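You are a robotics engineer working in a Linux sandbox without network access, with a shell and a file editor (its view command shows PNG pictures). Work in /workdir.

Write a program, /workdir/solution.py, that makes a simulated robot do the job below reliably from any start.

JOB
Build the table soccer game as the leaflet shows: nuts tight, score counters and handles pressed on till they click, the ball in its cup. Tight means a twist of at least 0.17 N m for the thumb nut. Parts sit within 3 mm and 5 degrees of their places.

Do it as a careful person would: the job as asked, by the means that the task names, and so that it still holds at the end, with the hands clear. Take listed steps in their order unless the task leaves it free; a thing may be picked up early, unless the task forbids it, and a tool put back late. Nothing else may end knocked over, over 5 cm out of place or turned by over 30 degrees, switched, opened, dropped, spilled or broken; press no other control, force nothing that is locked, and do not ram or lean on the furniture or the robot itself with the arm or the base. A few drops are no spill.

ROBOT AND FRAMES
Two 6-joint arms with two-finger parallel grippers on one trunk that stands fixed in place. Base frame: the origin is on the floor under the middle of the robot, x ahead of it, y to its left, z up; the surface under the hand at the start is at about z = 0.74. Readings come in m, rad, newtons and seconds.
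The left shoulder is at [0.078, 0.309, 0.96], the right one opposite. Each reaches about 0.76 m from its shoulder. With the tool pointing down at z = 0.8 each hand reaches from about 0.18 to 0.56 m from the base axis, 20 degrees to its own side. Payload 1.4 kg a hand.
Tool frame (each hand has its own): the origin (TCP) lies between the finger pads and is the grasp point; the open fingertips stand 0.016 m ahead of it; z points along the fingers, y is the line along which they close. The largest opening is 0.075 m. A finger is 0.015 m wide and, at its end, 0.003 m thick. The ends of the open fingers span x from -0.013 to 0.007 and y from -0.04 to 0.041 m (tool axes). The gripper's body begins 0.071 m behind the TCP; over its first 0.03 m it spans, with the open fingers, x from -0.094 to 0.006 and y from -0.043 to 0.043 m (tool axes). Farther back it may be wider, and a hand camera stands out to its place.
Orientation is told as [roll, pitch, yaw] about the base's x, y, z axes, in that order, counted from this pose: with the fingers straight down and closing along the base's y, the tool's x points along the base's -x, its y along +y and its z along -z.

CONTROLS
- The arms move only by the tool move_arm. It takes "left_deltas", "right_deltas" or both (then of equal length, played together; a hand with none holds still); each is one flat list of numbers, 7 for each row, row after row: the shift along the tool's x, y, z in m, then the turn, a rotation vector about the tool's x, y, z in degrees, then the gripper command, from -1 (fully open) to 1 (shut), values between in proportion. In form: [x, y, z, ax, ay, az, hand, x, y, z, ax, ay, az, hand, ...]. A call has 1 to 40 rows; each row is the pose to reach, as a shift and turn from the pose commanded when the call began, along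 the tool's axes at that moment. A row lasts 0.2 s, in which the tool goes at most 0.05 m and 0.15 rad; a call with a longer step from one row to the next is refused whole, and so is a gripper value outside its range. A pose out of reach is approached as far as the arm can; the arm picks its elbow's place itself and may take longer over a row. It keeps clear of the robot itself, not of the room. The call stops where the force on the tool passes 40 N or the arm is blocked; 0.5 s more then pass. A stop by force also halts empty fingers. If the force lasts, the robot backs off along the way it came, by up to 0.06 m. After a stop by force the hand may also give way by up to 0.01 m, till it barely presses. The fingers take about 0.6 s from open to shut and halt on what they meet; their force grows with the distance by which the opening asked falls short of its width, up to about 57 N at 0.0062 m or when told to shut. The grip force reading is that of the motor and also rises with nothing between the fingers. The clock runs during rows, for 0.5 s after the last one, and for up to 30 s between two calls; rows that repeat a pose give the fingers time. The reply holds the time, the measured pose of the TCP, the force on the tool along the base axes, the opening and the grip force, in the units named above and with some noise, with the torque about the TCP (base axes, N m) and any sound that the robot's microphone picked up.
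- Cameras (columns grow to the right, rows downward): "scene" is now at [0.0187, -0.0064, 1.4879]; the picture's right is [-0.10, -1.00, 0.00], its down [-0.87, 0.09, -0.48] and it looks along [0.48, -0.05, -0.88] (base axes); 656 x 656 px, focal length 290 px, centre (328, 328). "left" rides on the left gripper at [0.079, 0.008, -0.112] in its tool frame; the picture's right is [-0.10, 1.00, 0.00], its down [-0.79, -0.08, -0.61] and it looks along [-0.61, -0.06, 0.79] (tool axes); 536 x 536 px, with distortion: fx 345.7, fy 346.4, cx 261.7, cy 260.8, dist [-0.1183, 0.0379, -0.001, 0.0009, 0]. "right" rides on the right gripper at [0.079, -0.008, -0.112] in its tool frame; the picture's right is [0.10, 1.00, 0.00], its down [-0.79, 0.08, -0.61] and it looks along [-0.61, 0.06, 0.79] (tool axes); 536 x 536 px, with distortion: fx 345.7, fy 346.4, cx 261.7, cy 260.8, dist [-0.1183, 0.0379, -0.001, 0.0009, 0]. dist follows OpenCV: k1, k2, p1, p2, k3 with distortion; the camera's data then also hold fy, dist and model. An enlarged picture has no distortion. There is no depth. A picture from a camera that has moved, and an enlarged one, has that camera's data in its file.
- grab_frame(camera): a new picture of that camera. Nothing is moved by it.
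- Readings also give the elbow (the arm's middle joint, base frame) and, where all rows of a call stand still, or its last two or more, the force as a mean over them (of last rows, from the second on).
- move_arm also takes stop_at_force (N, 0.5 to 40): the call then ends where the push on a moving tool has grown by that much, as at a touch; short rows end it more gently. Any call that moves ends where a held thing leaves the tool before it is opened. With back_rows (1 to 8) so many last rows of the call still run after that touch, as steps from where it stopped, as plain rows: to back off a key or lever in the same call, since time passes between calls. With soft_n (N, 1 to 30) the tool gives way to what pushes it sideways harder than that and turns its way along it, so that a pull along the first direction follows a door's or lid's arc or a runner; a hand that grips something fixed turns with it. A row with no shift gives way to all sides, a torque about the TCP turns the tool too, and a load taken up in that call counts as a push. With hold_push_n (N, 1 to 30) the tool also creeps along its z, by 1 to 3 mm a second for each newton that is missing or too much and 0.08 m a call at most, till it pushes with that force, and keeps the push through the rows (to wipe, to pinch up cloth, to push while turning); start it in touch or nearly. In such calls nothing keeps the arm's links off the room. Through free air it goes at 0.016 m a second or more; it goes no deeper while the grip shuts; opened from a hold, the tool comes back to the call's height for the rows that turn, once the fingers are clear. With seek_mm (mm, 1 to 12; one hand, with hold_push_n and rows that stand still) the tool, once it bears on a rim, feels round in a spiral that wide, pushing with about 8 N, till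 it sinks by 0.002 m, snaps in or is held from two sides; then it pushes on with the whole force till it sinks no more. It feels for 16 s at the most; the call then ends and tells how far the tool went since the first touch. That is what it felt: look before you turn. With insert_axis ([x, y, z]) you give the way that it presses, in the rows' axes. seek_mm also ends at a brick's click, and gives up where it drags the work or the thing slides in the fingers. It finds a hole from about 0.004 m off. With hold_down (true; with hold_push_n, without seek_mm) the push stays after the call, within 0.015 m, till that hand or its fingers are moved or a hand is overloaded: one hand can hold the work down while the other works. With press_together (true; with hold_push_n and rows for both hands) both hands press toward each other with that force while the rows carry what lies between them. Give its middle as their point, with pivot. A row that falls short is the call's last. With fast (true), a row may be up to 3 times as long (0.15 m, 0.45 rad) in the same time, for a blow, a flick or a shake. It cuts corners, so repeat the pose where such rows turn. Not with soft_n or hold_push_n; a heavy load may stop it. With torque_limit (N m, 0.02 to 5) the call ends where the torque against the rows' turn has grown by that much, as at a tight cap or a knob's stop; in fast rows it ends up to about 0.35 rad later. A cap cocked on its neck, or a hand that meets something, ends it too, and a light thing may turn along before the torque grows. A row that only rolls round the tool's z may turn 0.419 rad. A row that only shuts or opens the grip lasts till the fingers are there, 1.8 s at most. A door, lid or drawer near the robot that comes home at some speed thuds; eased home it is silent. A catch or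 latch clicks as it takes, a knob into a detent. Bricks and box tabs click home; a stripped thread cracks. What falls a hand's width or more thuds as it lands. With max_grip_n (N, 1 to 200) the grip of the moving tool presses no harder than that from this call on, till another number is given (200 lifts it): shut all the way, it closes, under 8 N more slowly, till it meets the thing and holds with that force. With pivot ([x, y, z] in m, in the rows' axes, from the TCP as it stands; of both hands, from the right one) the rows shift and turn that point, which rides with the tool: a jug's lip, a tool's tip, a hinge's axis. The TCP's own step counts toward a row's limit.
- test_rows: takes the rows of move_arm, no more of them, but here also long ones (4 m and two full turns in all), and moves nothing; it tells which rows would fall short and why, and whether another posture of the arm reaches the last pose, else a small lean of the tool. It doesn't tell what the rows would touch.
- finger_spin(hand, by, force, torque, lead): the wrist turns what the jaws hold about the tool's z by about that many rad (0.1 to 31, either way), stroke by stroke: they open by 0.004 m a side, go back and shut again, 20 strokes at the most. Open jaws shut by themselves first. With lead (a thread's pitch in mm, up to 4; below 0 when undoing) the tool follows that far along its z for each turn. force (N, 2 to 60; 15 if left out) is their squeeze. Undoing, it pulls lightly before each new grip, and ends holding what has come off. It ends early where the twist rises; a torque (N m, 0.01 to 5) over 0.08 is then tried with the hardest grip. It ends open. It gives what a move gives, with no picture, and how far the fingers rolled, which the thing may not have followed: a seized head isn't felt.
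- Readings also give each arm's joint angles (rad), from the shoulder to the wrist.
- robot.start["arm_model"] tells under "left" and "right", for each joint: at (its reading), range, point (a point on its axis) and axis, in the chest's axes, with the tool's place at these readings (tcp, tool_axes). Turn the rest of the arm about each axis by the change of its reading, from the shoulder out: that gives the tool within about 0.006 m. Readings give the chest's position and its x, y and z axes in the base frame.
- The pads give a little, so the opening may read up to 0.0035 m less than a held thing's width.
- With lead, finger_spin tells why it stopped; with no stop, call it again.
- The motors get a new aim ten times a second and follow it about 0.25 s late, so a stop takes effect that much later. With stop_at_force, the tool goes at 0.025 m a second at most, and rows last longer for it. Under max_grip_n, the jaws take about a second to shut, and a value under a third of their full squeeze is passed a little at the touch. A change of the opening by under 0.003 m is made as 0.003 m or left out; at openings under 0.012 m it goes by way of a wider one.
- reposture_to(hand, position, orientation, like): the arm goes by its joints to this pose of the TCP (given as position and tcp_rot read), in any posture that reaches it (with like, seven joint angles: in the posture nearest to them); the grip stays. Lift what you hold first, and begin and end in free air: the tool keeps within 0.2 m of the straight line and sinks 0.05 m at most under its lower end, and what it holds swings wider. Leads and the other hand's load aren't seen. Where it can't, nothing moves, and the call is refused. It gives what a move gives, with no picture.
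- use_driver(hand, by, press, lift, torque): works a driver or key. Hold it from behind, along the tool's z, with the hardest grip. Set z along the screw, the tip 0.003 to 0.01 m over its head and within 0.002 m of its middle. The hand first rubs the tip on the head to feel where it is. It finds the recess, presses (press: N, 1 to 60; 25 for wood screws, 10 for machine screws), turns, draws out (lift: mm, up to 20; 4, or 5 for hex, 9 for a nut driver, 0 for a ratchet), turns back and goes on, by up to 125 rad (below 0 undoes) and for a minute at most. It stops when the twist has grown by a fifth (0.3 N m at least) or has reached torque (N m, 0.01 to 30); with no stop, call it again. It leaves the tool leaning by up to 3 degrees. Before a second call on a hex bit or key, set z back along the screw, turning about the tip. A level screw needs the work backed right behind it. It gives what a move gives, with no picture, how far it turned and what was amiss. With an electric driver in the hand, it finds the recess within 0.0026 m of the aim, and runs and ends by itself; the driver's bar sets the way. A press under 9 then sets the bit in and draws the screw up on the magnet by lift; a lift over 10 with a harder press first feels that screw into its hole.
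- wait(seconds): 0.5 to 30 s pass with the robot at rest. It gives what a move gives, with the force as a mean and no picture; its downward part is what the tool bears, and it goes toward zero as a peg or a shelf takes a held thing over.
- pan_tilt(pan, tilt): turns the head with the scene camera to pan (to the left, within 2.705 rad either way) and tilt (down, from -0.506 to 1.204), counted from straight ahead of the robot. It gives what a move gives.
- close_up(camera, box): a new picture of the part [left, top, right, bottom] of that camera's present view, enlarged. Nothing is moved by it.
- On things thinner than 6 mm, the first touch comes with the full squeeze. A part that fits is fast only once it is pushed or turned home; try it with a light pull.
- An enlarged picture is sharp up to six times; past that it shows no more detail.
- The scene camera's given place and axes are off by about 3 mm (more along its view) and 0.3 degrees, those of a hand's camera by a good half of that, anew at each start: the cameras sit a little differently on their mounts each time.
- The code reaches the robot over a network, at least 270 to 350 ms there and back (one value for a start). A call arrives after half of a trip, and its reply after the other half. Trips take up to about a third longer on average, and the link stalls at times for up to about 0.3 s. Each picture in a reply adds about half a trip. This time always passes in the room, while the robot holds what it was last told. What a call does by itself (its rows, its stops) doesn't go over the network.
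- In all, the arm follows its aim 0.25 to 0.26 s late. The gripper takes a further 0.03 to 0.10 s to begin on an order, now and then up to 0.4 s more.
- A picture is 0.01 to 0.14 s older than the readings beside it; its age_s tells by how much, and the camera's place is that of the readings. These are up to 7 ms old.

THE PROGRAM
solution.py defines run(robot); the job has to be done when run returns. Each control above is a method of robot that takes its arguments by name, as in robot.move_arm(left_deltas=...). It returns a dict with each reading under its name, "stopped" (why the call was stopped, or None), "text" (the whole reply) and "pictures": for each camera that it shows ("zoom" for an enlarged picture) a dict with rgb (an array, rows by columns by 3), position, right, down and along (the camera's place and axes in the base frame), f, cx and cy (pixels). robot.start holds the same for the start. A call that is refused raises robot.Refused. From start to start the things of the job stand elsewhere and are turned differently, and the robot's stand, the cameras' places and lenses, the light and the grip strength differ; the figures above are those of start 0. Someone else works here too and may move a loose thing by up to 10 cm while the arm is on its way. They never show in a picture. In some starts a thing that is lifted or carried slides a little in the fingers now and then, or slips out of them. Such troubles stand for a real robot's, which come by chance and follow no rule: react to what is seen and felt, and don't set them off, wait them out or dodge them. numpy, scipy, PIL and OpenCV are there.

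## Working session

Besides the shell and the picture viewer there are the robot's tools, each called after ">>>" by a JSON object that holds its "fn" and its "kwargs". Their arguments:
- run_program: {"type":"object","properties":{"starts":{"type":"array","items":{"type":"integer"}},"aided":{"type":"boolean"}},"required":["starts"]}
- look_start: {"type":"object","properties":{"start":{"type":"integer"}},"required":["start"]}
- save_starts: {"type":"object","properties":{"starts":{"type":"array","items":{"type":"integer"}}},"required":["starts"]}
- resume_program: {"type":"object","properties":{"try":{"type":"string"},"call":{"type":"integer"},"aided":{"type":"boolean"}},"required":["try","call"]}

Start 0 reads:
time: 0.0
left_position: [0.2833, 0.4321, 0.9668]
left_tcp_rot: [0.012, 0.004, 0.004]
left_contact_force: [0.1, -0.3, -0.7]
left_ft_torque: [0.03, 0.0, -0.03]
left_grip_width: 0.0749
left_grasp_force: 0.1
left_joint angles: [-0.454, 0.098, 0.0, 1.775, 1.265, 1.583, -0.449]
left_elbow: [0.1011, 0.32, 1.2229]
right_position: [0.2954, -0.1548, 1.0004]
right_tcp_rot: [0.009, 0.002, -0.002]
right_contact_force: [0.3, -0.1, 0.2]
right_ft_torque: [-0.01, -0.01, 0.03]
right_grip_width: 0.0749
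right_grasp_force: 0.1
right_joint angles: [0.475, 0.164, 0.0, 1.567, 1.408, 1.562, 0.476]
right_elbow: [0.1161, -0.2709, 1.22]
chest position: [0.0, -0.0, 0.96]
chest axes: [[1.0, -0.0004, 0.0], [0.0004, 1.0, 0.0], [0.0, 0.0, 1.0]]
head pan, tilt: [-0.098, 1.073]
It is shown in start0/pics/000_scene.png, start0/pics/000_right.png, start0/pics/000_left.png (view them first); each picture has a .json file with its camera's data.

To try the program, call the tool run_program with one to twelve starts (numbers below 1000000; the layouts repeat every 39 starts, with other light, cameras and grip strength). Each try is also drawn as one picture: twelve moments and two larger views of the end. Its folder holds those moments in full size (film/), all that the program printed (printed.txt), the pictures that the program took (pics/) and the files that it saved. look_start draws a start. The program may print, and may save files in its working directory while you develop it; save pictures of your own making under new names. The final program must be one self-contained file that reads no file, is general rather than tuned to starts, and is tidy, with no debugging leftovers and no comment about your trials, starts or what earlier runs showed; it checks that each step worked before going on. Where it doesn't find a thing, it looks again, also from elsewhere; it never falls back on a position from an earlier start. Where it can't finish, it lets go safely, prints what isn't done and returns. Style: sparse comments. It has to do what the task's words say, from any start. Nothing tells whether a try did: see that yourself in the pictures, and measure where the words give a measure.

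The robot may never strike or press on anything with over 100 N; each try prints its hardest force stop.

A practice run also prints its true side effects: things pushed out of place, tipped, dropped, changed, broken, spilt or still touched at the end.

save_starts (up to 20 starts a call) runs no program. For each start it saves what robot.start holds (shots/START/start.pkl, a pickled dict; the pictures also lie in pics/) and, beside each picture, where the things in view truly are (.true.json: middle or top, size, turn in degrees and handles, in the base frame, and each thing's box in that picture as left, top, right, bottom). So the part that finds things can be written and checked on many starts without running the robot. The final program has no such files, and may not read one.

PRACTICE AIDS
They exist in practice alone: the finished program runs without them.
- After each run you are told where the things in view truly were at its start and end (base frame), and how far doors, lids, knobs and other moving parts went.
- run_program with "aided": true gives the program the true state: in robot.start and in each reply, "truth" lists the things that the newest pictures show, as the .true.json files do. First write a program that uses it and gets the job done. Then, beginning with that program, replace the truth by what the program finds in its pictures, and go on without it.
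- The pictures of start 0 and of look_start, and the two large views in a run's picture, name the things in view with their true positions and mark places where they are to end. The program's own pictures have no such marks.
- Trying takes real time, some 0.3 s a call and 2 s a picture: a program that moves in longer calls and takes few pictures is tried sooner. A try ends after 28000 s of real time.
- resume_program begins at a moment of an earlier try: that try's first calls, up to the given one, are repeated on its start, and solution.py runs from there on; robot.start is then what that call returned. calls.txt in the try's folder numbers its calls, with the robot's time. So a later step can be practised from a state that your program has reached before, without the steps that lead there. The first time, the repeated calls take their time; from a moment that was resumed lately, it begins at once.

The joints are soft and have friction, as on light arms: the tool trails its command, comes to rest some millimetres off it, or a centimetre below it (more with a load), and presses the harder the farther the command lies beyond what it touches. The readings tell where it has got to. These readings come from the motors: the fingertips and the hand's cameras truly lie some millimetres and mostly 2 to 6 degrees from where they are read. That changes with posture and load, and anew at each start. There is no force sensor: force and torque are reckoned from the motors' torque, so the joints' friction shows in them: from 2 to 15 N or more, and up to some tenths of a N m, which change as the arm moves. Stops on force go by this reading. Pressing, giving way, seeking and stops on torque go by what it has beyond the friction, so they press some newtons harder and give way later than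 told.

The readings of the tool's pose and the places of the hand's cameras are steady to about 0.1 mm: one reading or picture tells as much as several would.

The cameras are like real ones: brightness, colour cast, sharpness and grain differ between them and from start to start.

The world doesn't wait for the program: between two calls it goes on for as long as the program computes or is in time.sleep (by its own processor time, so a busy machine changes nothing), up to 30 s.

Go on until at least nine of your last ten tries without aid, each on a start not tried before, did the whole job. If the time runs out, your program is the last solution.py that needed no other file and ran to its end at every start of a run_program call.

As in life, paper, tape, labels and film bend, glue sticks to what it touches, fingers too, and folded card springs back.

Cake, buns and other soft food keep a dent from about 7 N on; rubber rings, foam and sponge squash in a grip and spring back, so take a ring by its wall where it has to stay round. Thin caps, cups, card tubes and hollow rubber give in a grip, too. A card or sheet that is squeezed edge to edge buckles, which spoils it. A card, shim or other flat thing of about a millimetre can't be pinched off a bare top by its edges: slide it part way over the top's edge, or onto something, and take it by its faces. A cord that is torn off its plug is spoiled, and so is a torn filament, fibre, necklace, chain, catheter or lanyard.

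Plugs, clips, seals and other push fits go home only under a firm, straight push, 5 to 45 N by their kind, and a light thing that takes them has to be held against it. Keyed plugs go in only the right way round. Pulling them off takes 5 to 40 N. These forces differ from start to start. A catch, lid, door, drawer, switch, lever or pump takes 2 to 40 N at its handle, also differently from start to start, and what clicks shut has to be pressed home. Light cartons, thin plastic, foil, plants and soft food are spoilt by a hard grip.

```bash
cd /workdir; ls -laR . | head -50; cat start0/pics/*.json; nproc; free -g; python3 -V; pip list 2>/dev/null
```

```text
.:
total 16
drwxr-xr-x  4 agent agent 4096 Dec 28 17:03 .
drwxr-xr-x 22 root  root  4096 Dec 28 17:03 ..
drwxr-xr-x  2 agent agent 4096 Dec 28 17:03 pics
drwxr-xr-x  3 agent agent 4096 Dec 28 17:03 start0

./pics:
total 8
drwxr-xr-x 2 agent agent 4096 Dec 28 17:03 .
drwxr-xr-x 4 agent agent 4096 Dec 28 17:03 ..

./start0:
total 12
drwxr-xr-x 3 agent agent 4096 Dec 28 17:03 .
drwxr-xr-x 4 agent agent 4096 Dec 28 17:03 ..
drwxr-xr-x 2 agent agent 4096 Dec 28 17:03 pics

./start0/pics:
total 1572
drwxr-xr-x 2 agent agent   4096 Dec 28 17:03 .
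drwxr-xr-x 3 agent agent   4096 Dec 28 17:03 ..
-rw-r--r-- 1 agent agent    276 Jan  1  1970 000_left.json
-rw-r--r-- 1 agent agent 458230 Jan  1  1970 000_left.png
-rw-r--r-- 1 agent agent    277 Jan  1  1970 000_right.json
-rw-r--r-- 1 agent agent 461349 Jan  1  1970 000_right.png
-rw-r--r-- 1 agent agent    198 Jan  1  1970 000_scene.json
-rw-r--r-- 1 agent agent 666372 Jan  1  1970 000_scene.png
{"position": [0.2054, 0.4388, 1.0787], "right": [0.0931, 0.9956, 0.0116], "down": [0.7893, -0.0809, 0.6087], "along": [0.607, -0.0475, -0.7934], "f": 345.7, "cx": 261.7, "cy": 260.8, "fy": 346.4, "dist": [-0.1183, 0.0379, -0.001, 0.0009, 0], "model": "radial", "age_s": 0.104}{"position": [0.2166, -0.1634, 1.1132], "right": [-0.0973, 0.9952, 0.0089], "down": [0.7875, 0.0714, 0.6122], "along": [0.6087, 0.0667, -0.7906], "f": 345.7, "cx": 261.7, "cy": 260.8, "fy": 346.4, "dist": [-0.1183, 0.0379, -0.001, 0.0009, 0], "model": "radial", "age_s": 0.084}{"position": [0.0187, -0.0064, 1.4879], "right": [-0.0983, -0.9952, 0.0], "down": [-0.8742, 0.0863, -0.4778], "along": [0.4755, -0.047, -0.8785], "f": 289.7, "cx": 328.0, "cy": 328.0, "age_s": 0.08}2
               total        used        free      shared  buff/cache   available
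Mem:               3           0           3           0           0           3
Swap:              0           0           0
Python 3.13.15
```

View /workdir/start0/pics/000_scene.png

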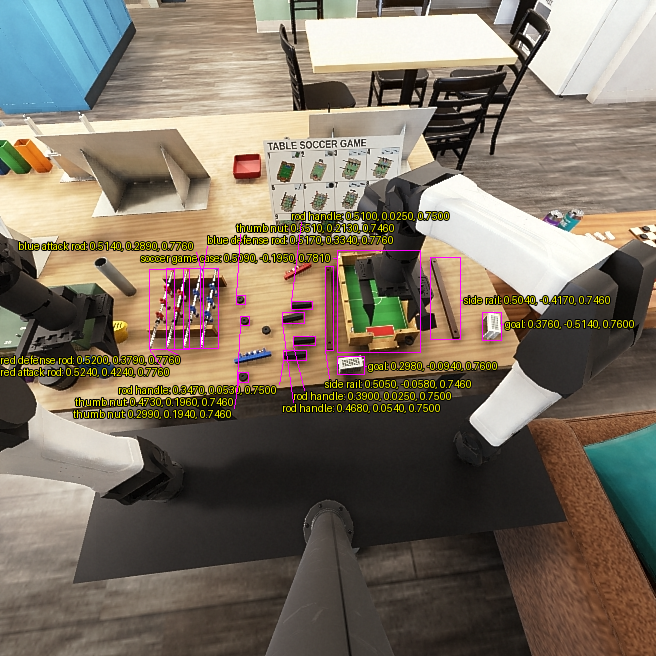

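View /workdir/start0/pics/000_right.png

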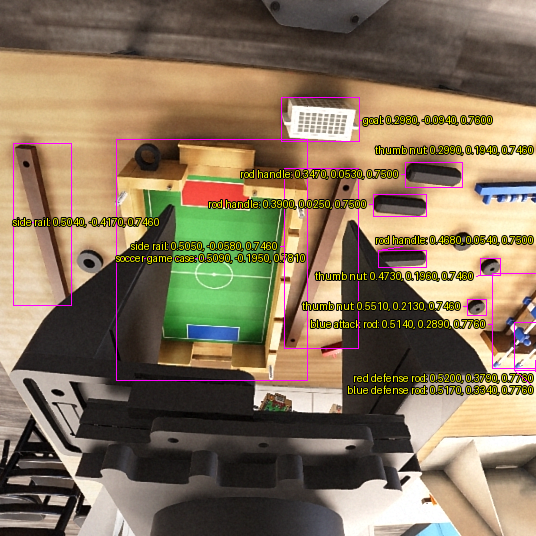

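View /workdir/start0/pics/000_left.png

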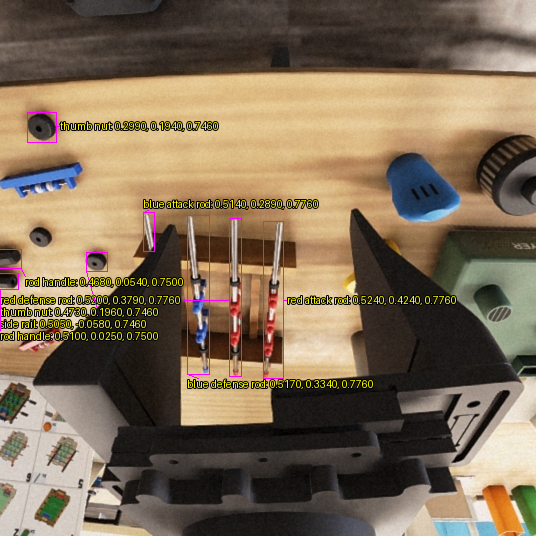

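>>> {"fn": "save_starts", "kwargs": {"starts": [0,1,2,3,4,5,6,7,8,9,10,11]}}

```text
shots/0: start.pkl, pics/000_scene.true.json, pics/000_right.true.json, pics/000_left.true.json
shots/1: start.pkl, pics/000_scene.true.json, pics/000_right.true.json, pics/000_left.true.json
shots/2: start.pkl, pics/000_scene.true.json, pics/000_right.true.json, pics/000_left.true.json
shots/3: start.pkl, pics/000_scene.true.json, pics/000_right.true.json, pics/000_left.true.json
shots/4: start.pkl, pics/000_scene.true.json, pics/000_right.true.json, pics/000_left.true.json
shots/5: start.pkl, pics/000_scene.true.json, pics/000_right.true.json, pics/000_left.true.json
shots/6: start.pkl, pics/000_scene.true.json, pics/000_right.true.json, pics/000_left.true.json
shots/7: start.pkl, pics/000_scene.true.json, pics/000_right.true.json, pics/000_left.true.json
shots/8: start.pkl, pics/000_scene.true.json, pics/000_right.true.json, pics/000_left.true.json
shots/9: start.pkl, pics/000_scene.true.json, pics/000_right.true.json, pics/000_left.true.json
shots/10: start.pkl, pics/000_scene.true.json, pics/000_right.true.json, pics/000_left.true.json
shots/11: start.pkl, pics/000_scene.true.json, pics/000_right.true.json, pics/000_left.true.json
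```

```bash
cd /workdir; python3 -c "
import numpy, scipy, PIL, cv2
print(numpy.__version__, scipy.__version__, PIL.__version__, cv2.__version__)
"; python3 -c "import matplotlib; print(matplotlib.__version__)"; python3 -c "import sklearn"; python3 -c "import torch"; which gcc g++ cc; ls shots shots/0 shots/0/*
```

```text
2.3.5 1.16.1 12.3.0 4.12.0
shots/0/start.pkl

shots:
0
1
10
11
2
3
4
5
6
7
8
9

shots/0:
pics
start.pkl

shots/0/pics:
000_left.json
000_left.png
000_left.true.json
000_right.json
000_right.png
000_right.true.json
000_scene.json
000_scene.png
000_scene.true.jsonTraceback (most recent call last):
  File "<string>", line 1, in <module>
    import matplotlib; print(matplotlib.__version__)
    ^^^^^^^^^^^^^^^^^
ModuleNotFoundError: No module named 'matplotlib'
Traceback (most recent call last):
  File "<string>", line 1, in <module>
    import sklearn
ModuleNotFoundError: No module named 'sklearn'
Traceback (most recent call last):
  File "<string>", line 1, in <module>
    import torch
ModuleNotFoundError: No module named 'torch'
which: no gcc in (/usr/local/sbin:/usr/local/bin:/usr/sbin:/usr/bin:/sbin:/bin)
which: no g++ in (/usr/local/sbin:/usr/local/bin:/usr/sbin:/usr/bin:/sbin:/bin)
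which: no cc in (/usr/local/sbin:/usr/local/bin:/usr/sbin:/usr/bin:/sbin:/bin)
```

```bash
cd /workdir; cat shots/0/pics/000_scene.true.json; echo; python3 -c "
import pickle
s=pickle.load(open('shots/0/start.pkl','rb'))
for k,v in s.items():
    if k=='pictures':
        for c,p in v.items(): print(c,{a:(b if a!='rgb' else b.shape) for a,b in p.items()})
    else: print(k,':',v)
"
```

```text
{"time_s": 0.0, "things": [{"name": "soccer game case", "centre": [0.509, -0.195, 0.781], "size": [0.19, 0.351, 0.082], "yaw": -90.0, "tilt": 0, "foot_top_z": [0.74, 0.821], "box": [337, 250, 420, 352]}, {"name": "red defense rod", "centre": [0.52, 0.379, 0.776], "size": [0.054, 0.011, 0.272], "yaw": -87.0, "tilt": 90, "foot_top_z": [0.749, 0.803], "box": [166, 268, 189, 349]}, {"name": "blue attack rod", "centre": [0.514, 0.289, 0.776], "size": [0.054, 0.011, 0.272], "yaw": -95.0, "tilt": 90, "foot_top_z": [0.749, 0.803], "box": [200, 268, 218, 348]}, {"name": "red attack rod", "centre": [0.524, 0.424, 0.776], "size": [0.054, 0.011, 0.272], "yaw": -95.0, "tilt": 90, "foot_top_z": [0.749, 0.803], "box": [149, 269, 174, 349]}, {"name": "blue defense rod", "centre": [0.517, 0.334, 0.776], "size": [0.054, 0.011, 0.272], "yaw": -87.0, "tilt": 90, "foot_top_z": [0.749, 0.803], "box": [183, 268, 203, 348]}, {"name": "goal", "centre": [0.298, -0.094, 0.76], "size": [0.072, 0.03, 0.04], "yaw": 92.0, "tilt": 0, "foot_top_z": [0.74, 0.78], "box": [337, 356, 364, 374]}, {"name": "side rail", "centre": [0.505, -0.058, 0.746], "size": [0.018, 0.3, 0.012], "yaw": -95.0, "tilt": 0, "foot_top_z": [0.74, 0.752], "box": [325, 266, 333, 350]}, {"name": "goal", "centre": [0.376, -0.514, 0.76], "size": [0.072, 0.03, 0.04], "yaw": 162.0, "tilt": 0, "foot_top_z": [0.74, 0.78], "box": [482, 312, 501, 340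]}, {"name": "side rail", "centre": [0.504, -0.417, 0.746], "size": [0.018, 0.3, 0.012], "yaw": -93.0, "tilt": 0, "foot_top_z": [0.74, 0.752], "box": [430, 257, 460, 339]}, {"name": "rod handle", "centre": [0.347, 0.053, 0.75], "size": [0.02, 0.02, 0.062], "yaw": 179.0, "tilt": 90, "foot_top_z": [0.74, 0.76], "box": [283, 350, 306, 360]}, {"name": "thumb nut", "centre": [0.551, 0.213, 0.746], "size": [0.025, 0.024, 0.012], "yaw": 43.0, "tilt": 0, "foot_top_z": [0.74, 0.752], "box": [236, 295, 245, 304]}, {"name": "rod handle", "centre": [0.39, 0.025, 0.75], "size": [0.02, 0.02, 0.062], "yaw": 0.0, "tilt": 90, "foot_top_z": [0.74, 0.76], "box": [293, 336, 315, 345]}, {"name": "thumb nut", "centre": [0.473, 0.196, 0.746], "size": [0.025, 0.024, 0.012], "yaw": -85.0, "tilt": 0, "foot_top_z": [0.74, 0.752], "box": [240, 316, 249, 325]}, {"name": "rod handle", "centre": [0.468, 0.054, 0.75], "size": [0.02, 0.02, 0.062], "yaw": -172.0, "tilt": 90, "foot_top_z": [0.74, 0.76], "box": [282, 312, 304, 323]}, {"name": "thumb nut", "centre": [0.299, 0.194, 0.746], "size": [0.025, 0.024, 0.012], "yaw": 44.0, "tilt": 0, "foot_top_z": [0.74, 0.752], "box": [238, 372, 248, 382]}, {"name": "rod handle", "centre": [0.51, 0.025, 0.75], "size": [0.02, 0.02, 0.062], "yaw": 0.0, "tilt": 90, "foot_top_z": [0.74, 0.76], "box": [291, 301, 312, 309]}]}
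stopped : None
text : time: 0.0
left_position: [0.2833, 0.4321, 0.9668]
left_tcp_rot: [0.012, 0.004, 0.004]
left_contact_force: [0.1, -0.3, -0.7]
left_ft_torque: [0.03, 0.0, -0.03]
left_grip_width: 0.0749
left_grasp_force: 0.1
left_joint angles: [-0.454, 0.098, 0.0, 1.775, 1.265, 1.583, -0.449]
left_elbow: [0.1011, 0.32, 1.2229]
right_position: [0.2954, -0.1548, 1.0004]
right_tcp_rot: [0.009, 0.002, -0.002]
right_contact_force: [0.3, -0.1, 0.2]
right_ft_torque: [-0.01, -0.01, 0.03]
right_grip_width: 0.0749
right_grasp_force: 0.1
right_joint angles: [0.475, 0.164, 0.0, 1.567, 1.408, 1.562, 0.476]
right_elbow: [0.1161, -0.2709, 1.22]
chest position: [0.0, -0.0, 0.96]
chest axes: [[1.0, -0.0004, 0.0], [0.0004, 1.0, 0.0], [0.0, 0.0, 1.0]]
head pan, tilt: [-0.098, 1.073]
time : 0.0
left_position : [0.2833, 0.4321, 0.9668]
left_tcp_rot : [0.012, 0.004, 0.004]
left_contact_force : [0.1, -0.3, -0.7]
left_ft_torque : [0.03, 0.0, -0.03]
left_grip_width : 0.0749
left_grasp_force : 0.1
left_joint angles : [-0.454, 0.098, 0.0, 1.775, 1.265, 1.583, -0.449]
left_elbow : [0.1011, 0.32, 1.2229]
right_position : [0.2954, -0.1548, 1.0004]
right_tcp_rot : [0.009, 0.002, -0.002]
right_contact_force : [0.3, -0.1, 0.2]
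right_ft_torque : [-0.01, -0.01, 0.03]
right_grip_width : 0.0749
right_grasp_force : 0.1
right_joint angles : [0.475, 0.164, 0.0, 1.567, 1.408, 1.562, 0.476]
right_elbow : [0.1161, -0.2709, 1.22]
chest position : [0.0, -0.0, 0.96]
chest axes : [[1.0, -0.0004, 0.0], [0.0004, 1.0, 0.0], [0.0, 0.0, 1.0]]
head pan, tilt : [-0.098, 1.073]
scene {'position': array([ 0.0187, -0.0064,  1.4879]), 'right': array([-0.0983, -0.9952,  0.    ]), 'down': array([-0.8742,  0.0863, -0.4778]), 'along': array([ 0.4755, -0.047 , -0.8785]), 'f': 289.7, 'cx': 328.0, 'cy': 328.0, 'age_s': 0.08, 'rgb': (656, 656, 3)}
right {'position': array([ 0.2166, -0.1634,  1.1132]), 'right': array([-0.0973,  0.9952,  0.0089]), 'down': array([0.7875, 0.0714, 0.6122]), 'along': array([ 0.6087,  0.0667, -0.7906]), 'f': 345.7, 'cx': 261.7, 'cy': 260.8, 'fy': 346.4, 'dist': array([-0.1183,  0.0379, -0.001 ,  0.0009,  0.    ]), 'model': 'radial', 'age_s': 0.084, 'rgb': (536, 536, 3)}
left {'position': array([0.2054, 0.4388, 1.0787]), 'right': array([0.0931, 0.9956, 0.0116]), 'down': array([ 0.7893, -0.0809,  0.6087]), 'along': array([ 0.607 , -0.0475, -0.7934]), 'f': 345.7, 'cx': 261.7, 'cy': 260.8, 'fy': 346.4, 'dist': array([-0.1183,  0.0379, -0.001 ,  0.0009,  0.    ]), 'model': 'radial', 'age_s': 0.104, 'rgb': (536, 536, 3)}
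arm_model : {'left': {'at': [-0.45344, 0.09774, 0.0, 1.77587, 1.26624, 1.58301, -0.44925], 'range': [[-2.58309, 3.01942], [-1.53589, 2.05949], [0.0, 0.0], [0.03491, 3.05433], [-1.53589, 1.53589], [0.03491, 3.10669], [-2.05949, 2.05949]], 'point': [[0.06, 0.3, -0.0409], [0.078, 0.3087, 0.0], [0.078, 0.3087, 0.0], [0.1012, 0.32, 0.2627], [0.3275, 0.4303, 0.2469], [0.3631, 0.4477, 0.173], [0.3275, 0.4308, 0.1376]], 'axis': [[0.0, 0.0, -1.0], [-0.438, 0.899, 0.0], [0.0, 0.0, 0.0], [-0.438, 0.899, 0.0], [-0.438, 0.899, 0.0], [0.899, 0.438, 0.0018], [0.0037, -0.0117, 0.9999]], 'slides': [False, False, False, False, False, False, False], 'tcp': [0.283, 0.4321, 0.0068], 'tool_axes': [[-1.0, -0.0041, 0.0037], [-0.0041, 0.9999, 0.0117], [-0.0037, 0.0117, -0.9999]]}, 'right': {'at': [0.4756, 0.16371, 0.0, 1.56696, 1.40796, 1.56259, 0.47595], 'range': [[-2.58309, 3.01942], [-1.53589, 2.05949], [0.0, 0.0], [0.03491, 3.05433], [-1.53589, 1.53589], [0.03491, 3.10669], [-2.05949, 2.05949]], 'point': [[0.06, -0.3, -0.0409], [0.0778, -0.2908, 0.0], [0.0778, -0.2908, 0.0], [0.116, -0.2711, 0.2605], [0.3395, -0.156, 0.2807], [0.3749, -0.1379, 0.2069], [0.3397, -0.1556, 0.1714]], 'axis': [[0.0, 0.0, 1.0], [-0.4578, 0.889, 0.0], [0.0, 0.0, 0.0], [-0.4578, 0.889, 0.0], [-0.4578, 0.889, 0.0], [-0.889, -0.4578, -0.0031], [-0.001, 0.0088, -1.0]], 'slides': [False, False, False, False, False, False, False], 'tcp': [0.2956, -0.1545, 0.0405], 'tool_axes': [[-1.0, 0.0005, 0.001], [0.0005, 1.0, 0.0088], [-0.001, 0.0088, -1.0]]}}
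```

```bash
cd /workdir; python3 -c "
from PIL import Image
ims=[Image.open(f'shots/{i}/pics/000_scene.png').crop((0,60,656,460)) for i in range(12)]
W=Image.new('RGB',(656*3,400*4))
for i,im in enumerate(ims): W.paste(im,((i%3)*656,(i//3)*400))
W.save('/tmp/m.png')
"
```

```text
(no output)
```

View /tmp/m.png

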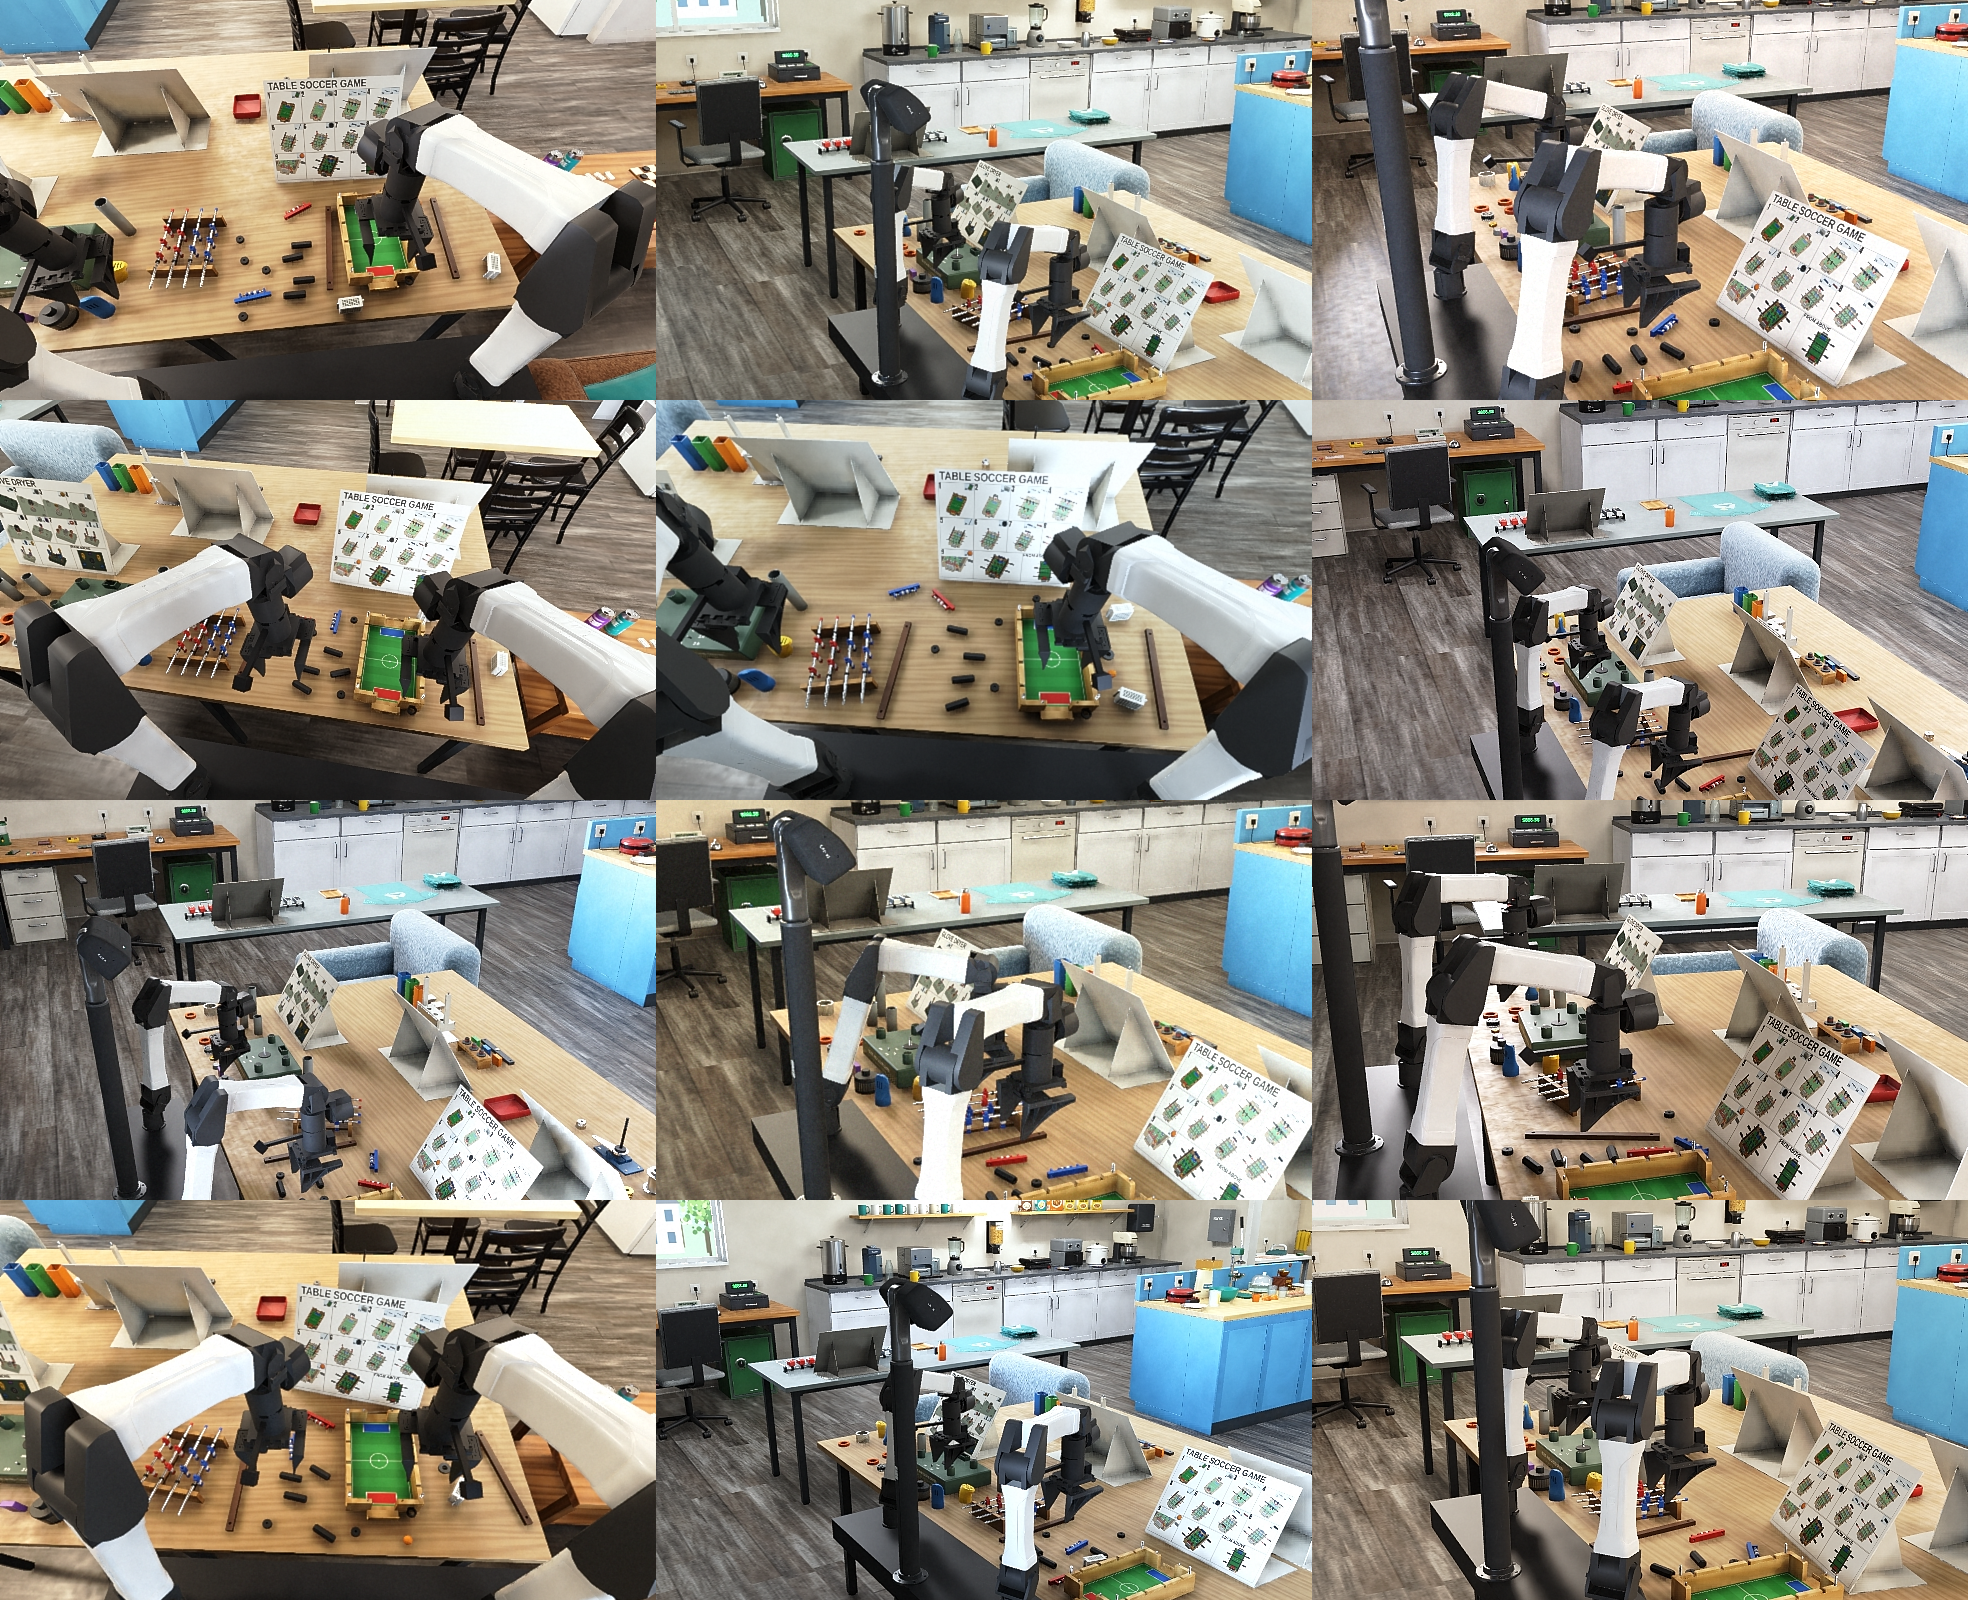

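```bash
cd /workdir; python3 -c "
import pickle,json,numpy as np
np.set_printoptions(precision=3,suppress=True)
for i in range(12):
    s=pickle.load(open(f'shots/{i}/start.pkl','rb'))
    print('==',i,s['left_position'],s['right_position'],s.get('head pan, tilt'),s['chest position'],s['chest axes'][0])
    for c,p in s['pictures'].items(): print('  ',c,p['position'],p['along'],p['f'],p['cx'],p['cy'],p['rgb'].shape,p.get('dist'))
    seen={}
    for c in ['scene','left','right']:
        for t in json.load(open(f'shots/{i}/pics/000_{c}.true.json'))['things']:
            seen[(t['name'],tuple(t['centre']))]=t
    for k in sorted(seen):
        t=seen[k]; print('     ',t['name'],t['centre'],t['size'],t['yaw'],t['tilt'],{a:b for a,b in t.items() if a not in ('name','centre','size','yaw','tilt','foot_top_z','box')})
" | head -150
```

```text
== 0 [0.2833, 0.4321, 0.9668] [0.2954, -0.1548, 1.0004] [-0.098, 1.073] [0.0, -0.0, 0.96] [1.0, -0.0004, 0.0]
   scene [ 0.019 -0.006  1.488] [ 0.475 -0.047 -0.878] 289.7 328.0 328.0 (656, 656, 3) None
   right [ 0.217 -0.163  1.113] [ 0.609  0.067 -0.791] 345.7 261.7 260.8 (536, 536, 3) [-0.118  0.038 -0.001  0.001  0.   ]
   left [0.205 0.439 1.079] [ 0.607 -0.048 -0.793] 345.7 261.7 260.8 (536, 536, 3) [-0.118  0.038 -0.001  0.001  0.   ]
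      blue attack rod [0.514, 0.289, 0.776] [0.054, 0.011, 0.272] -95.0 90 {}
      blue defense rod [0.517, 0.334, 0.776] [0.054, 0.011, 0.272] -87.0 90 {}
      goal [0.298, -0.094, 0.76] [0.072, 0.03, 0.04] 92.0 0 {}
      goal [0.376, -0.514, 0.76] [0.072, 0.03, 0.04] 162.0 0 {}
      red attack rod [0.524, 0.424, 0.776] [0.054, 0.011, 0.272] -95.0 90 {}
      red defense rod [0.52, 0.379, 0.776] [0.054, 0.011, 0.272] -87.0 90 {}
      rod handle [0.347, 0.053, 0.75] [0.02, 0.02, 0.062] 179.0 90 {}
      rod handle [0.39, 0.025, 0.75] [0.02, 0.02, 0.062] 0.0 90 {}
      rod handle [0.468, 0.054, 0.75] [0.02, 0.02, 0.062] -172.0 90 {}
      rod handle [0.51, 0.025, 0.75] [0.02, 0.02, 0.062] 0.0 90 {}
      side rail [0.504, -0.417, 0.746] [0.018, 0.3, 0.012] -93.0 0 {}
      side rail [0.505, -0.058, 0.746] [0.018, 0.3, 0.012] -95.0 0 {}
      soccer game case [0.509, -0.195, 0.781] [0.19, 0.351, 0.082] -90.0 0 {}
      thumb nut [0.299, 0.194, 0.746] [0.025, 0.024, 0.012] 44.0 0 {}
      thumb nut [0.473, 0.196, 0.746] [0.025, 0.024, 0.012] -85.0 0 {}
      thumb nut [0.551, 0.213, 0.746] [0.025, 0.024, 0.012] 43.0 0 {}
== 1 [0.2609, 0.4664, 0.9671] [0.3017, -0.1422, 0.9699] None [-0.0, 0.0001, 0.9599] [1.0, -0.0004, 0.0]
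   scene [-0.687 -1.888  1.898] [ 0.403  0.847 -0.346] 901.2 328.0 328.0 (656, 656, 3) None
   right [ 0.222 -0.151  1.082] [ 0.61   0.069 -0.789] 345.7 261.7 260.8 (536, 536, 3) [-0.118  0.038 -0.001  0.001  0.   ]
   left [0.183 0.472 1.079] [ 0.608 -0.045 -0.792] 345.7 261.7 260.8 (536, 536, 3) [-0.118  0.038 -0.001  0.001  0.   ]
      blue attack rod [0.466, 0.383, 0.776] [0.054, 0.011, 0.272] -138.0 90 {}
      blue defense rod [0.453, 0.427, 0.776] [0.054, 0.011, 0.272] -137.0 90 {}
      goal [0.304, -0.313, 0.76] [0.072, 0.03, 0.04] -34.0 0 {}
      goal [0.393, -0.292, 0.76] [0.072, 0.03, 0.04] -99.0 0 {}
      red attack rod [0.428, 0.513, 0.776] [0.054, 0.011, 0.272] -138.0 90 {}
      red defense rod [0.441, 0.47, 0.776] [0.054, 0.011, 0.272] -137.0 90 {}
      rod handle [0.297, 0.061, 0.75] [0.02, 0.02, 0.062] 164.0 90 {}
      rod handle [0.375, 0.158, 0.75] [0.02, 0.02, 0.062] -6.0 90 {}
      rod handle [0.444, 0.108, 0.75] [0.02, 0.02, 0.062] -162.0 90 {}
      side rail [0.441, 0.275, 0.746] [0.018, 0.3, 0.012] -90.0 0 {}
      side rail [0.471, -0.404, 0.746] [0.018, 0.3, 0.012] 102.0 0 {}
      small ball [0.279, -0.142, 0.751] [0.022, 0.022, 0.022] 128.0 0 {}
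      soccer game case [0.501, -0.101, 0.781] [0.19, 0.351, 0.082] -88.0 0 {}
      thumb nut [0.288, 0.146, 0.746] [0.025, 0.024, 0.012] 56.0 0 {}
      thumb nut [0.527, 0.2, 0.746] [0.025, 0.024, 0.012] 167.0 0 {}
      thumb nut [0.648, 0.205, 0.746] [0.025, 0.024, 0.012] -88.0 0 {}
== 2 [0.2756, 0.4405, 0.967] [0.306, -0.13, 0.9705] None [-0.0002, 0.0001, 0.9598] [1.0, -0.0004, 0.0]
   scene [-0.145 -1.206  1.562] [ 0.366  0.837 -0.407] 763.8 328.0 328.0 (656, 656, 3) None
   right [ 0.227 -0.139  1.083] [ 0.608  0.068 -0.791] 345.7 261.7 260.8 (536, 536, 3) [-0.118  0.038 -0.001  0.001  0.   ]
   left [0.197 0.448 1.079] [ 0.604 -0.051 -0.796] 345.7 261.7 260.8 (536, 536, 3) [-0.118  0.038 -0.001  0.001  0.   ]
      blue attack rod [0.413, 0.351, 0.776] [0.054, 0.011, 0.272] -97.0 90 {}
      blue defense rod [0.405, 0.395, 0.776] [0.054, 0.011, 0.272] -93.0 90 {}
      goal [0.264, -0.328, 0.76] [0.072, 0.03, 0.04] -115.0 0 {}
      goal [0.371, -0.344, 0.76] [0.072, 0.03, 0.04] -129.0 0 {}
      red attack rod [0.387, 0.483, 0.776] [0.054, 0.011, 0.272] -97.0 90 {}
      red defense rod [0.396, 0.439, 0.776] [0.054, 0.011, 0.272] -93.0 90 {}
      rod handle [0.257, 0.063, 0.75] [0.02, 0.02, 0.062] 153.0 90 {}
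      rod handle [0.333, 0.059, 0.75] [0.02, 0.02, 0.062] 3.0 90 {}
      rod handle [0.398, 0.073, 0.75] [0.02, 0.02, 0.062] 176.0 90 {}
      side rail [0.424, 0.279, 0.746] [0.018, 0.3, 0.012] -89.0 0 {}
      side rail [0.444, -0.411, 0.746] [0.018, 0.3, 0.012] -89.0 0 {}
      small ball [0.392, -0.478, 0.751] [0.022, 0.022, 0.022] 94.0 0 {}
      soccer game case [0.467, -0.179, 0.781] [0.19, 0.351, 0.082] -90.0 0 {}
      thumb nut [0.314, 0.239, 0.746] [0.025, 0.024, 0.012] -169.0 0 {}
      thumb nut [0.427, 0.177, 0.746] [0.025, 0.024, 0.012] -99.0 0 {}
      thumb nut [0.48, -0.023, 0.746] [0.025, 0.024, 0.012] -174.0 0 {}
== 3 [0.2933, 0.1588, 0.9936] [0.3003, -0.144, 0.9708] [0.164, 1.025] [0.0001, -0.0002, 0.9598] [1.0, -0.0004, 0.0]
   scene [0.021 0.011 1.491] [ 0.512  0.084 -0.855] 279.7 328.0 328.0 (656, 656, 3) None
   right [ 0.221 -0.153  1.084] [ 0.608  0.071 -0.791] 345.7 261.7 260.8 (536, 536, 3) [-0.118  0.038 -0.001  0.001  0.   ]
   left [0.215 0.169 1.105] [ 0.606 -0.065 -0.793] 345.7 261.7 260.8 (536, 536, 3) [-0.118  0.038 -0.001  0.001  0.   ]
      blue attack rod [0.492, 0.411, 0.776] [0.054, 0.011, 0.272] -101.0 90 {}
      blue defense rod [0.49, 0.456, 0.776] [0.054, 0.011, 0.272] -95.0 90 {}
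      goal [0.56, -0.438, 0.76] [0.072, 0.03, 0.04] -9.0 0 {}
      goal [0.73, -0.227, 0.76] [0.072, 0.03, 0.04] 98.0 0 {}
      red attack rod [0.486, 0.546, 0.776] [0.054, 0.011, 0.272] -101.0 90 {}
      red defense rod [0.488, 0.501, 0.776] [0.054, 0.011, 0.272] -95.0 90 {}
      rod handle [0.387, 0.149, 0.75] [0.02, 0.02, 0.062] 156.0 90 {}
      rod handle [0.45, 0.138, 0.75] [0.02, 0.02, 0.062] -8.0 90 {}
      rod handle [0.454, 0.043, 0.75] [0.02, 0.02, 0.062] -158.0 90 {}
      side rail [0.504, -0.369, 0.746] [0.018, 0.3, 0.012] -91.0 0 {}
      side rail [0.537, 0.335, 0.746] [0.018, 0.3, 0.012] 86.0 0 {}
      small ball [0.643, -0.251, 0.751] [0.022, 0.022, 0.022] -67.0 0 {}
      soccer game case [0.517, -0.105, 0.781] [0.19, 0.351, 0.082] -91.0 0 {}
      thumb nut [0.383, 0.031, 0.746] [0.025, 0.024, 0.012] -43.0 0 {}
      thumb nut [0.554, 0.224, 0.746] [0.025, 0.024, 0.012] 75.0 0 {}
      thumb nut [0.674, 0.025, 0.746] [0.025, 0.024, 0.012] 85.0 0 {}
== 4 [0.2768, 0.4449, 1.012] [0.3021, -0.1357, 0.9708] [0.068, 1.105] [0.0, -0.0001, 0.96] [1.0, -0.0004, 0.0]
   scene [0.017 0.004 1.486] [ 0.448  0.031 -0.894] 301.8 328.0 328.0 (656, 656, 3) None
   right [ 0.224 -0.144  1.084] [ 0.6    0.062 -0.798] 345.7 261.7 260.8 (536, 536, 3) [-0.118  0.038 -0.001  0.001  0.   ]
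   left [0.198 0.452 1.123] [ 0.615 -0.049 -0.787] 345.7 261.7 260.8 (536, 536, 3) [-0.118  0.038 -0.001  0.001  0.   ]
      blue attack rod [0.391, 0.348, 0.776] [0.054, 0.011, 0.272] -99.0 90 {}
      blue defense rod [0.383, 0.392, 0.776] [0.054, 0.011, 0.272] -95.0 90 {}
      goal [0.323, -0.348, 0.76] [0.072, 0.03, 0.04] 72.0 0 {}
      goal [0.6, -0.361, 0.76] [0.072, 0.03, 0.04] 101.0 0 {}
      red attack rod [0.368, 0.481, 0.776] [0.054, 0.011, 0.272] -99.0 90 {}
      red defense rod [0.375, 0.437, 0.776] [0.054, 0.011, 0.272] -95.0 90 {}
      rod handle [0.281, 0.093, 0.75] [0.02, 0.02, 0.062] -157.0 90 {}
      rod handle [0.354, 0.085, 0.75] [0.02, 0.02, 0.062] 10.0 90 {}
      rod handle [0.51, 0.118, 0.75] [0.02, 0.02, 0.062] 169.0 90 {}
      side rail [0.38, 0.276, 0.746] [0.018, 0.3, 0.012] -94.0 0 {}
      side rail [0.402, -0.437, 0.746] [0.018, 0.3, 0.012] -92.0 0 {}
      small ball [0.396, -0.316, 0.751] [0.022, 0.022, 0.022] 168.0 0 {}
      soccer game case [0.428, -0.153, 0.781] [0.19, 0.351, 0.082] -87.0 0 {}
      thumb nut [0.336, -0.001, 0.746] [0.025, 0.024, 0.012] 105.0 0 {}
      thumb nut [0.443, 0.174, 0.746] [0.025, 0.024, 0.012] -167.0 0 {}
      thumb nut [0.645, -0.115, 0.746] [0.025, 0.024, 0.012] 108.0 0 {}
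== 5 [0.2706, 0.4526, 1.0102] [0.3101, -0.1203, 0.9699] None [-0.0001, -0.0001, 0.96] [1.0, -0.0004, 0.0]
   scene [-0.426 -1.913  2.211] [ 0.319  0.841 -0.436] 887.9 328.0 328.0 (656, 656, 3) None
   right [ 0.232 -0.129  1.083] [ 0.608  0.068 -0.791] 345.7 261.7 260.8 (536, 536, 3) [-0.118  0.038 -0.001  0.001  0.   ]
   left [0.191 0.457 1.122] [ 0.609 -0.046 -0.792] 345.7 261.7 260.8 (536, 536, 3) [-0.118  0.038 -0.001  0.001  0.   ]
      blue attack rod [0.39, 0.368, 0.776] [0.054, 0.011, 0.272] -92.0 90 {}
      blue defense rod [0.396, 0.412, 0.776] [0.054, 0.011, 0.272] -82.0 90 {}
      goal [0.309, -0.321, 0.76] [0.072, 0.03, 0.04] -96.0 0 {}
      goal [0.366, -0.296, 0.76] [0.072, 0.03, 0.04] -92.0 0 {}
      red attack rod [0.407, 0.502, 0.776] [0.054, 0.011, 0.272] -92.0 90 {}
      red defense rod [0.402, 0.457, 0.776] [0.054, 0.011, 0.272] -82.0 90 {}
      rod handle [0.258, 0.059, 0.75] [0.02, 0.02, 0.062] 160.0 90 {}
      rod handle [0.347, 0.062, 0.75] [0.02, 0.02, 0.062] 23.0 90 {}
      rod handle [0.417, 0.128, 0.75] [0.02, 0.02, 0.062] 174.0 90 {}
      side rail [0.432, -0.43, 0.746] [0.018, 0.3, 0.012] 101.0 0 {}
      side rail [0.628, 0.219, 0.746] [0.018, 0.3, 0.012] -93.0 0 {}
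      small ball [0.505, -0.326, 0.751] [0.022, 0.022, 0.022] -94.0 0 {}
      soccer game case [0.462, -0.141, 0.781] [0.19, 0.351, 0.082] -92.0 0 {}
      thumb nut [0.329, 0.24, 0.746] [0.025, 0.024, 0.012] -158.0 0 {}
      thumb nut [0.409, 0.204, 0.746] [0.025, 0.024, 0.012] 10.0 0 {}
      thumb nut [0.662, 0.082, 0.746] [0.025, 0.024, 0.012] -108.0 0 {}
== 6 [0.2934, 0.4135, 0.9698] [0.3417, -0.2651, 0.9954] None [0.0, -0.0001, 0.9599] [1.0, -0.0004, 0.0]
   scene [-0.063 -1.594  2.067] [ 0.299  0.822 -0.484] 718.5 328.0 328.0 (656, 656, 3) None
   right [ 0.264 -0.272  1.109] [ 0.6    0.052 -0.798] 345.7 261.7 260.8 (536, 536, 3) [-0.118  0.038 -0.001  0.001  0.   ]
   left [0.216 0.42  1.082] [ 0.605 -0.045 -0.795] 345.7 261.7 260.8 (536, 536, 3) [-0.118  0.038 -0.001  0.001  0.   ]
      blue attack rod [0.572, 0.258, 0.776] [0.054, 0.011, 0.272] -52.0 90 {}
      blue defense rod [0.59, 0.3, 0.776] [0.054, 0.011, 0.272] -46.0 90 {}
      goal [0.394, -0.507, 0.76] [0.072, 0.03, 0.04] 161.0 0 {}
      goal [0.451, -0.403, 0.76] [0.072, 0.03, 0.04] -103.0 0 {}
      red attack rod [0.626, 0.382, 0.776] [0.054, 0.011, 0.272] -52.0 90 {}
      red defense rod [0.608, 0.341, 0.776] [0.054, 0.011, 0.272] -46.0 90 {}
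      rod handle [0.351, -0.075, 0.75] [0.02, 0.02, 0.062] 179.0 90 {}
      rod handle [0.369, 0.006, 0.75] [0.02, 0.02, 0.062] -5.0 90 {}
      rod handle [0.416, -0.091, 0.75] [0.02, 0.02, 0.062] -163.0 90 {}
      side rail [0.511, 0.157, 0.746] [0.018, 0.3, 0.012] -91.0 0 {}
      side rail [0.611, -0.527, 0.746] [0.018, 0.3, 0.012] 102.0 0 {}
      small ball [0.581, -0.39, 0.751] [0.022, 0.022, 0.022] -150.0 0 {}
      soccer game case [0.509, -0.245, 0.781] [0.19, 0.351, 0.082] -90.0 0 {}
      thumb nut [0.302, -0.102, 0.746] [0.025, 0.024, 0.012] 39.0 0 {}
      thumb nut [0.386, 0.072, 0.746] [0.025, 0.024, 0.012] 44.0 0 {}
      thumb nut [0.471, -0.078, 0.746] [0.025, 0.024, 0.012] -178.0 0 {}
== 7 [0.3131, 0.1219, 1.0008] [0.2917, -0.1611, 1.0296] None [0.0001, 0.0, 0.9599] [1.0, -0.0004, 0.0]
   scene [-0.409 -1.458  1.758] [ 0.403  0.828 -0.389] 891.0 328.0 328.0 (656, 656, 3) None
   right [ 0.213 -0.17   1.143] [ 0.608  0.069 -0.791] 345.7 261.7 260.8 (536, 536, 3) [-0.118  0.038 -0.001  0.001  0.   ]
   left [0.232 0.13  1.111] [ 0.617 -0.059 -0.785] 345.7 261.7 260.8 (536, 536, 3) [-0.118  0.038 -0.001  0.001  0.   ]
      blue attack rod [0.462, 0.335, 0.776] [0.054, 0.011, 0.272] -90.0 90 {}
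      blue defense rod [0.467, 0.38, 0.776] [0.054, 0.011, 0.272] -80.0 90 {}
      goal [0.253, -0.307, 0.76] [0.072, 0.03, 0.04] 158.0 0 {}
      goal [0.372, -0.302, 0.76] [0.072, 0.03, 0.04] 111.0 0 {}
      red attack rod [0.477, 0.469, 0.776] [0.054, 0.011, 0.272] -90.0 90 {}
      red defense rod [0.472, 0.425, 0.776] [0.054, 0.011, 0.272] -80.0 90 {}Exception ignored on flushing sys.stdout:
BrokenPipeError: [Errno 32] Broken pipe
```

>>> {"fn": "look_start", "kwargs": {"start": 1}}

```text
time: 0.0
left_position: [0.2609, 0.4664, 0.9671]
left_tcp_rot: [0.011, 0.002, 0.005]
left_contact_force: [-0.3, -0.2, -0.2]
left_ft_torque: [-0.01, 0.03, -0.01]
left_grip_width: 0.075
left_grasp_force: 0.0
left_joint angles: [-0.592, 0.087, 0.0, 1.784, 1.264, 1.581, -0.586]
left_elbow: [0.0961, 0.324, 1.223]
right_position: [0.3017, -0.1422, 0.9699]
right_tcp_rot: [0.01, -0.002, -0.001]
right_contact_force: [-0.7, -0.3, 0.3]
right_ft_torque: [0.01, -0.01, 0.01]
right_grip_width: 0.075
right_grasp_force: 0.1
right_joint angles: [0.501, 0.201, 0.0, 1.644, 1.29, 1.562, 0.503]
right_elbow: [0.124, -0.265, 1.219]
chest position: [-0.0, 0.0001, 0.9599]
chest axes: [[1.0, -0.0004, 0.0], [0.0004, 1.0, 0.0], [0.0, 0.0, 1.0]]
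pictures: runs/002_start1/pics/000_scene.png, runs/002_start1/pics/000_right.png, runs/002_start1/pics/000_left.png
```

View /workdir/runs/002_start1/pics/000_scene.png

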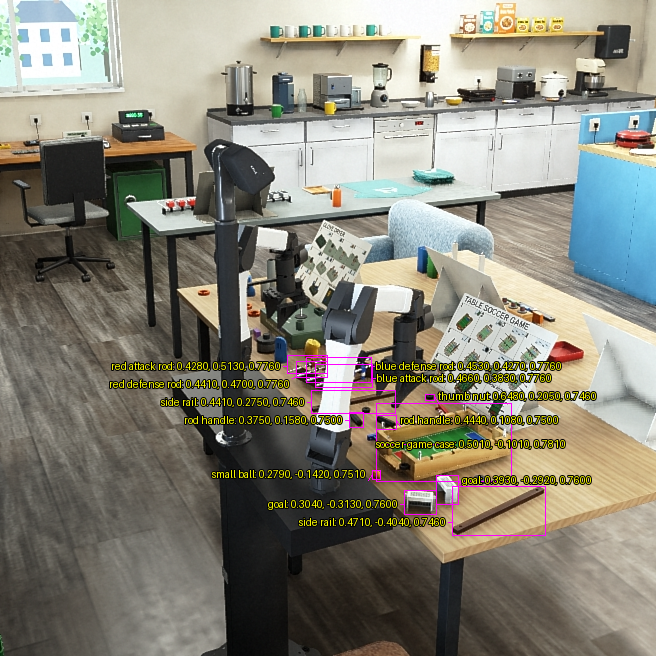

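```bash
cd /workdir; cat > solution.py <<'E'
import numpy as np
def run(robot):
    r=robot.move_arm(right_deltas=sum([[0,-0.04*i,0,0,0,0,-1] for i in range(1,8)],[]))
    print(r['text'])
    print(r.keys(), r['pictures'].keys())
    r=robot.grab_frame(camera='scene')
    print(r['text'])
    for box in ([260,130,410,250],[260,140,335,215],[330,140,405,215],[260,175,335,250],[330,175,405,250],[320,240,440,360],[140,255,240,355],[225,260,335,390]):
        r=robot.close_up(camera='scene',box=box)
        print(r['text'])
        print({k:(v if k!='rgb' else v.shape) for k,v in r['pictures']['zoom'].items()})
E
```

```text
(no output)
```

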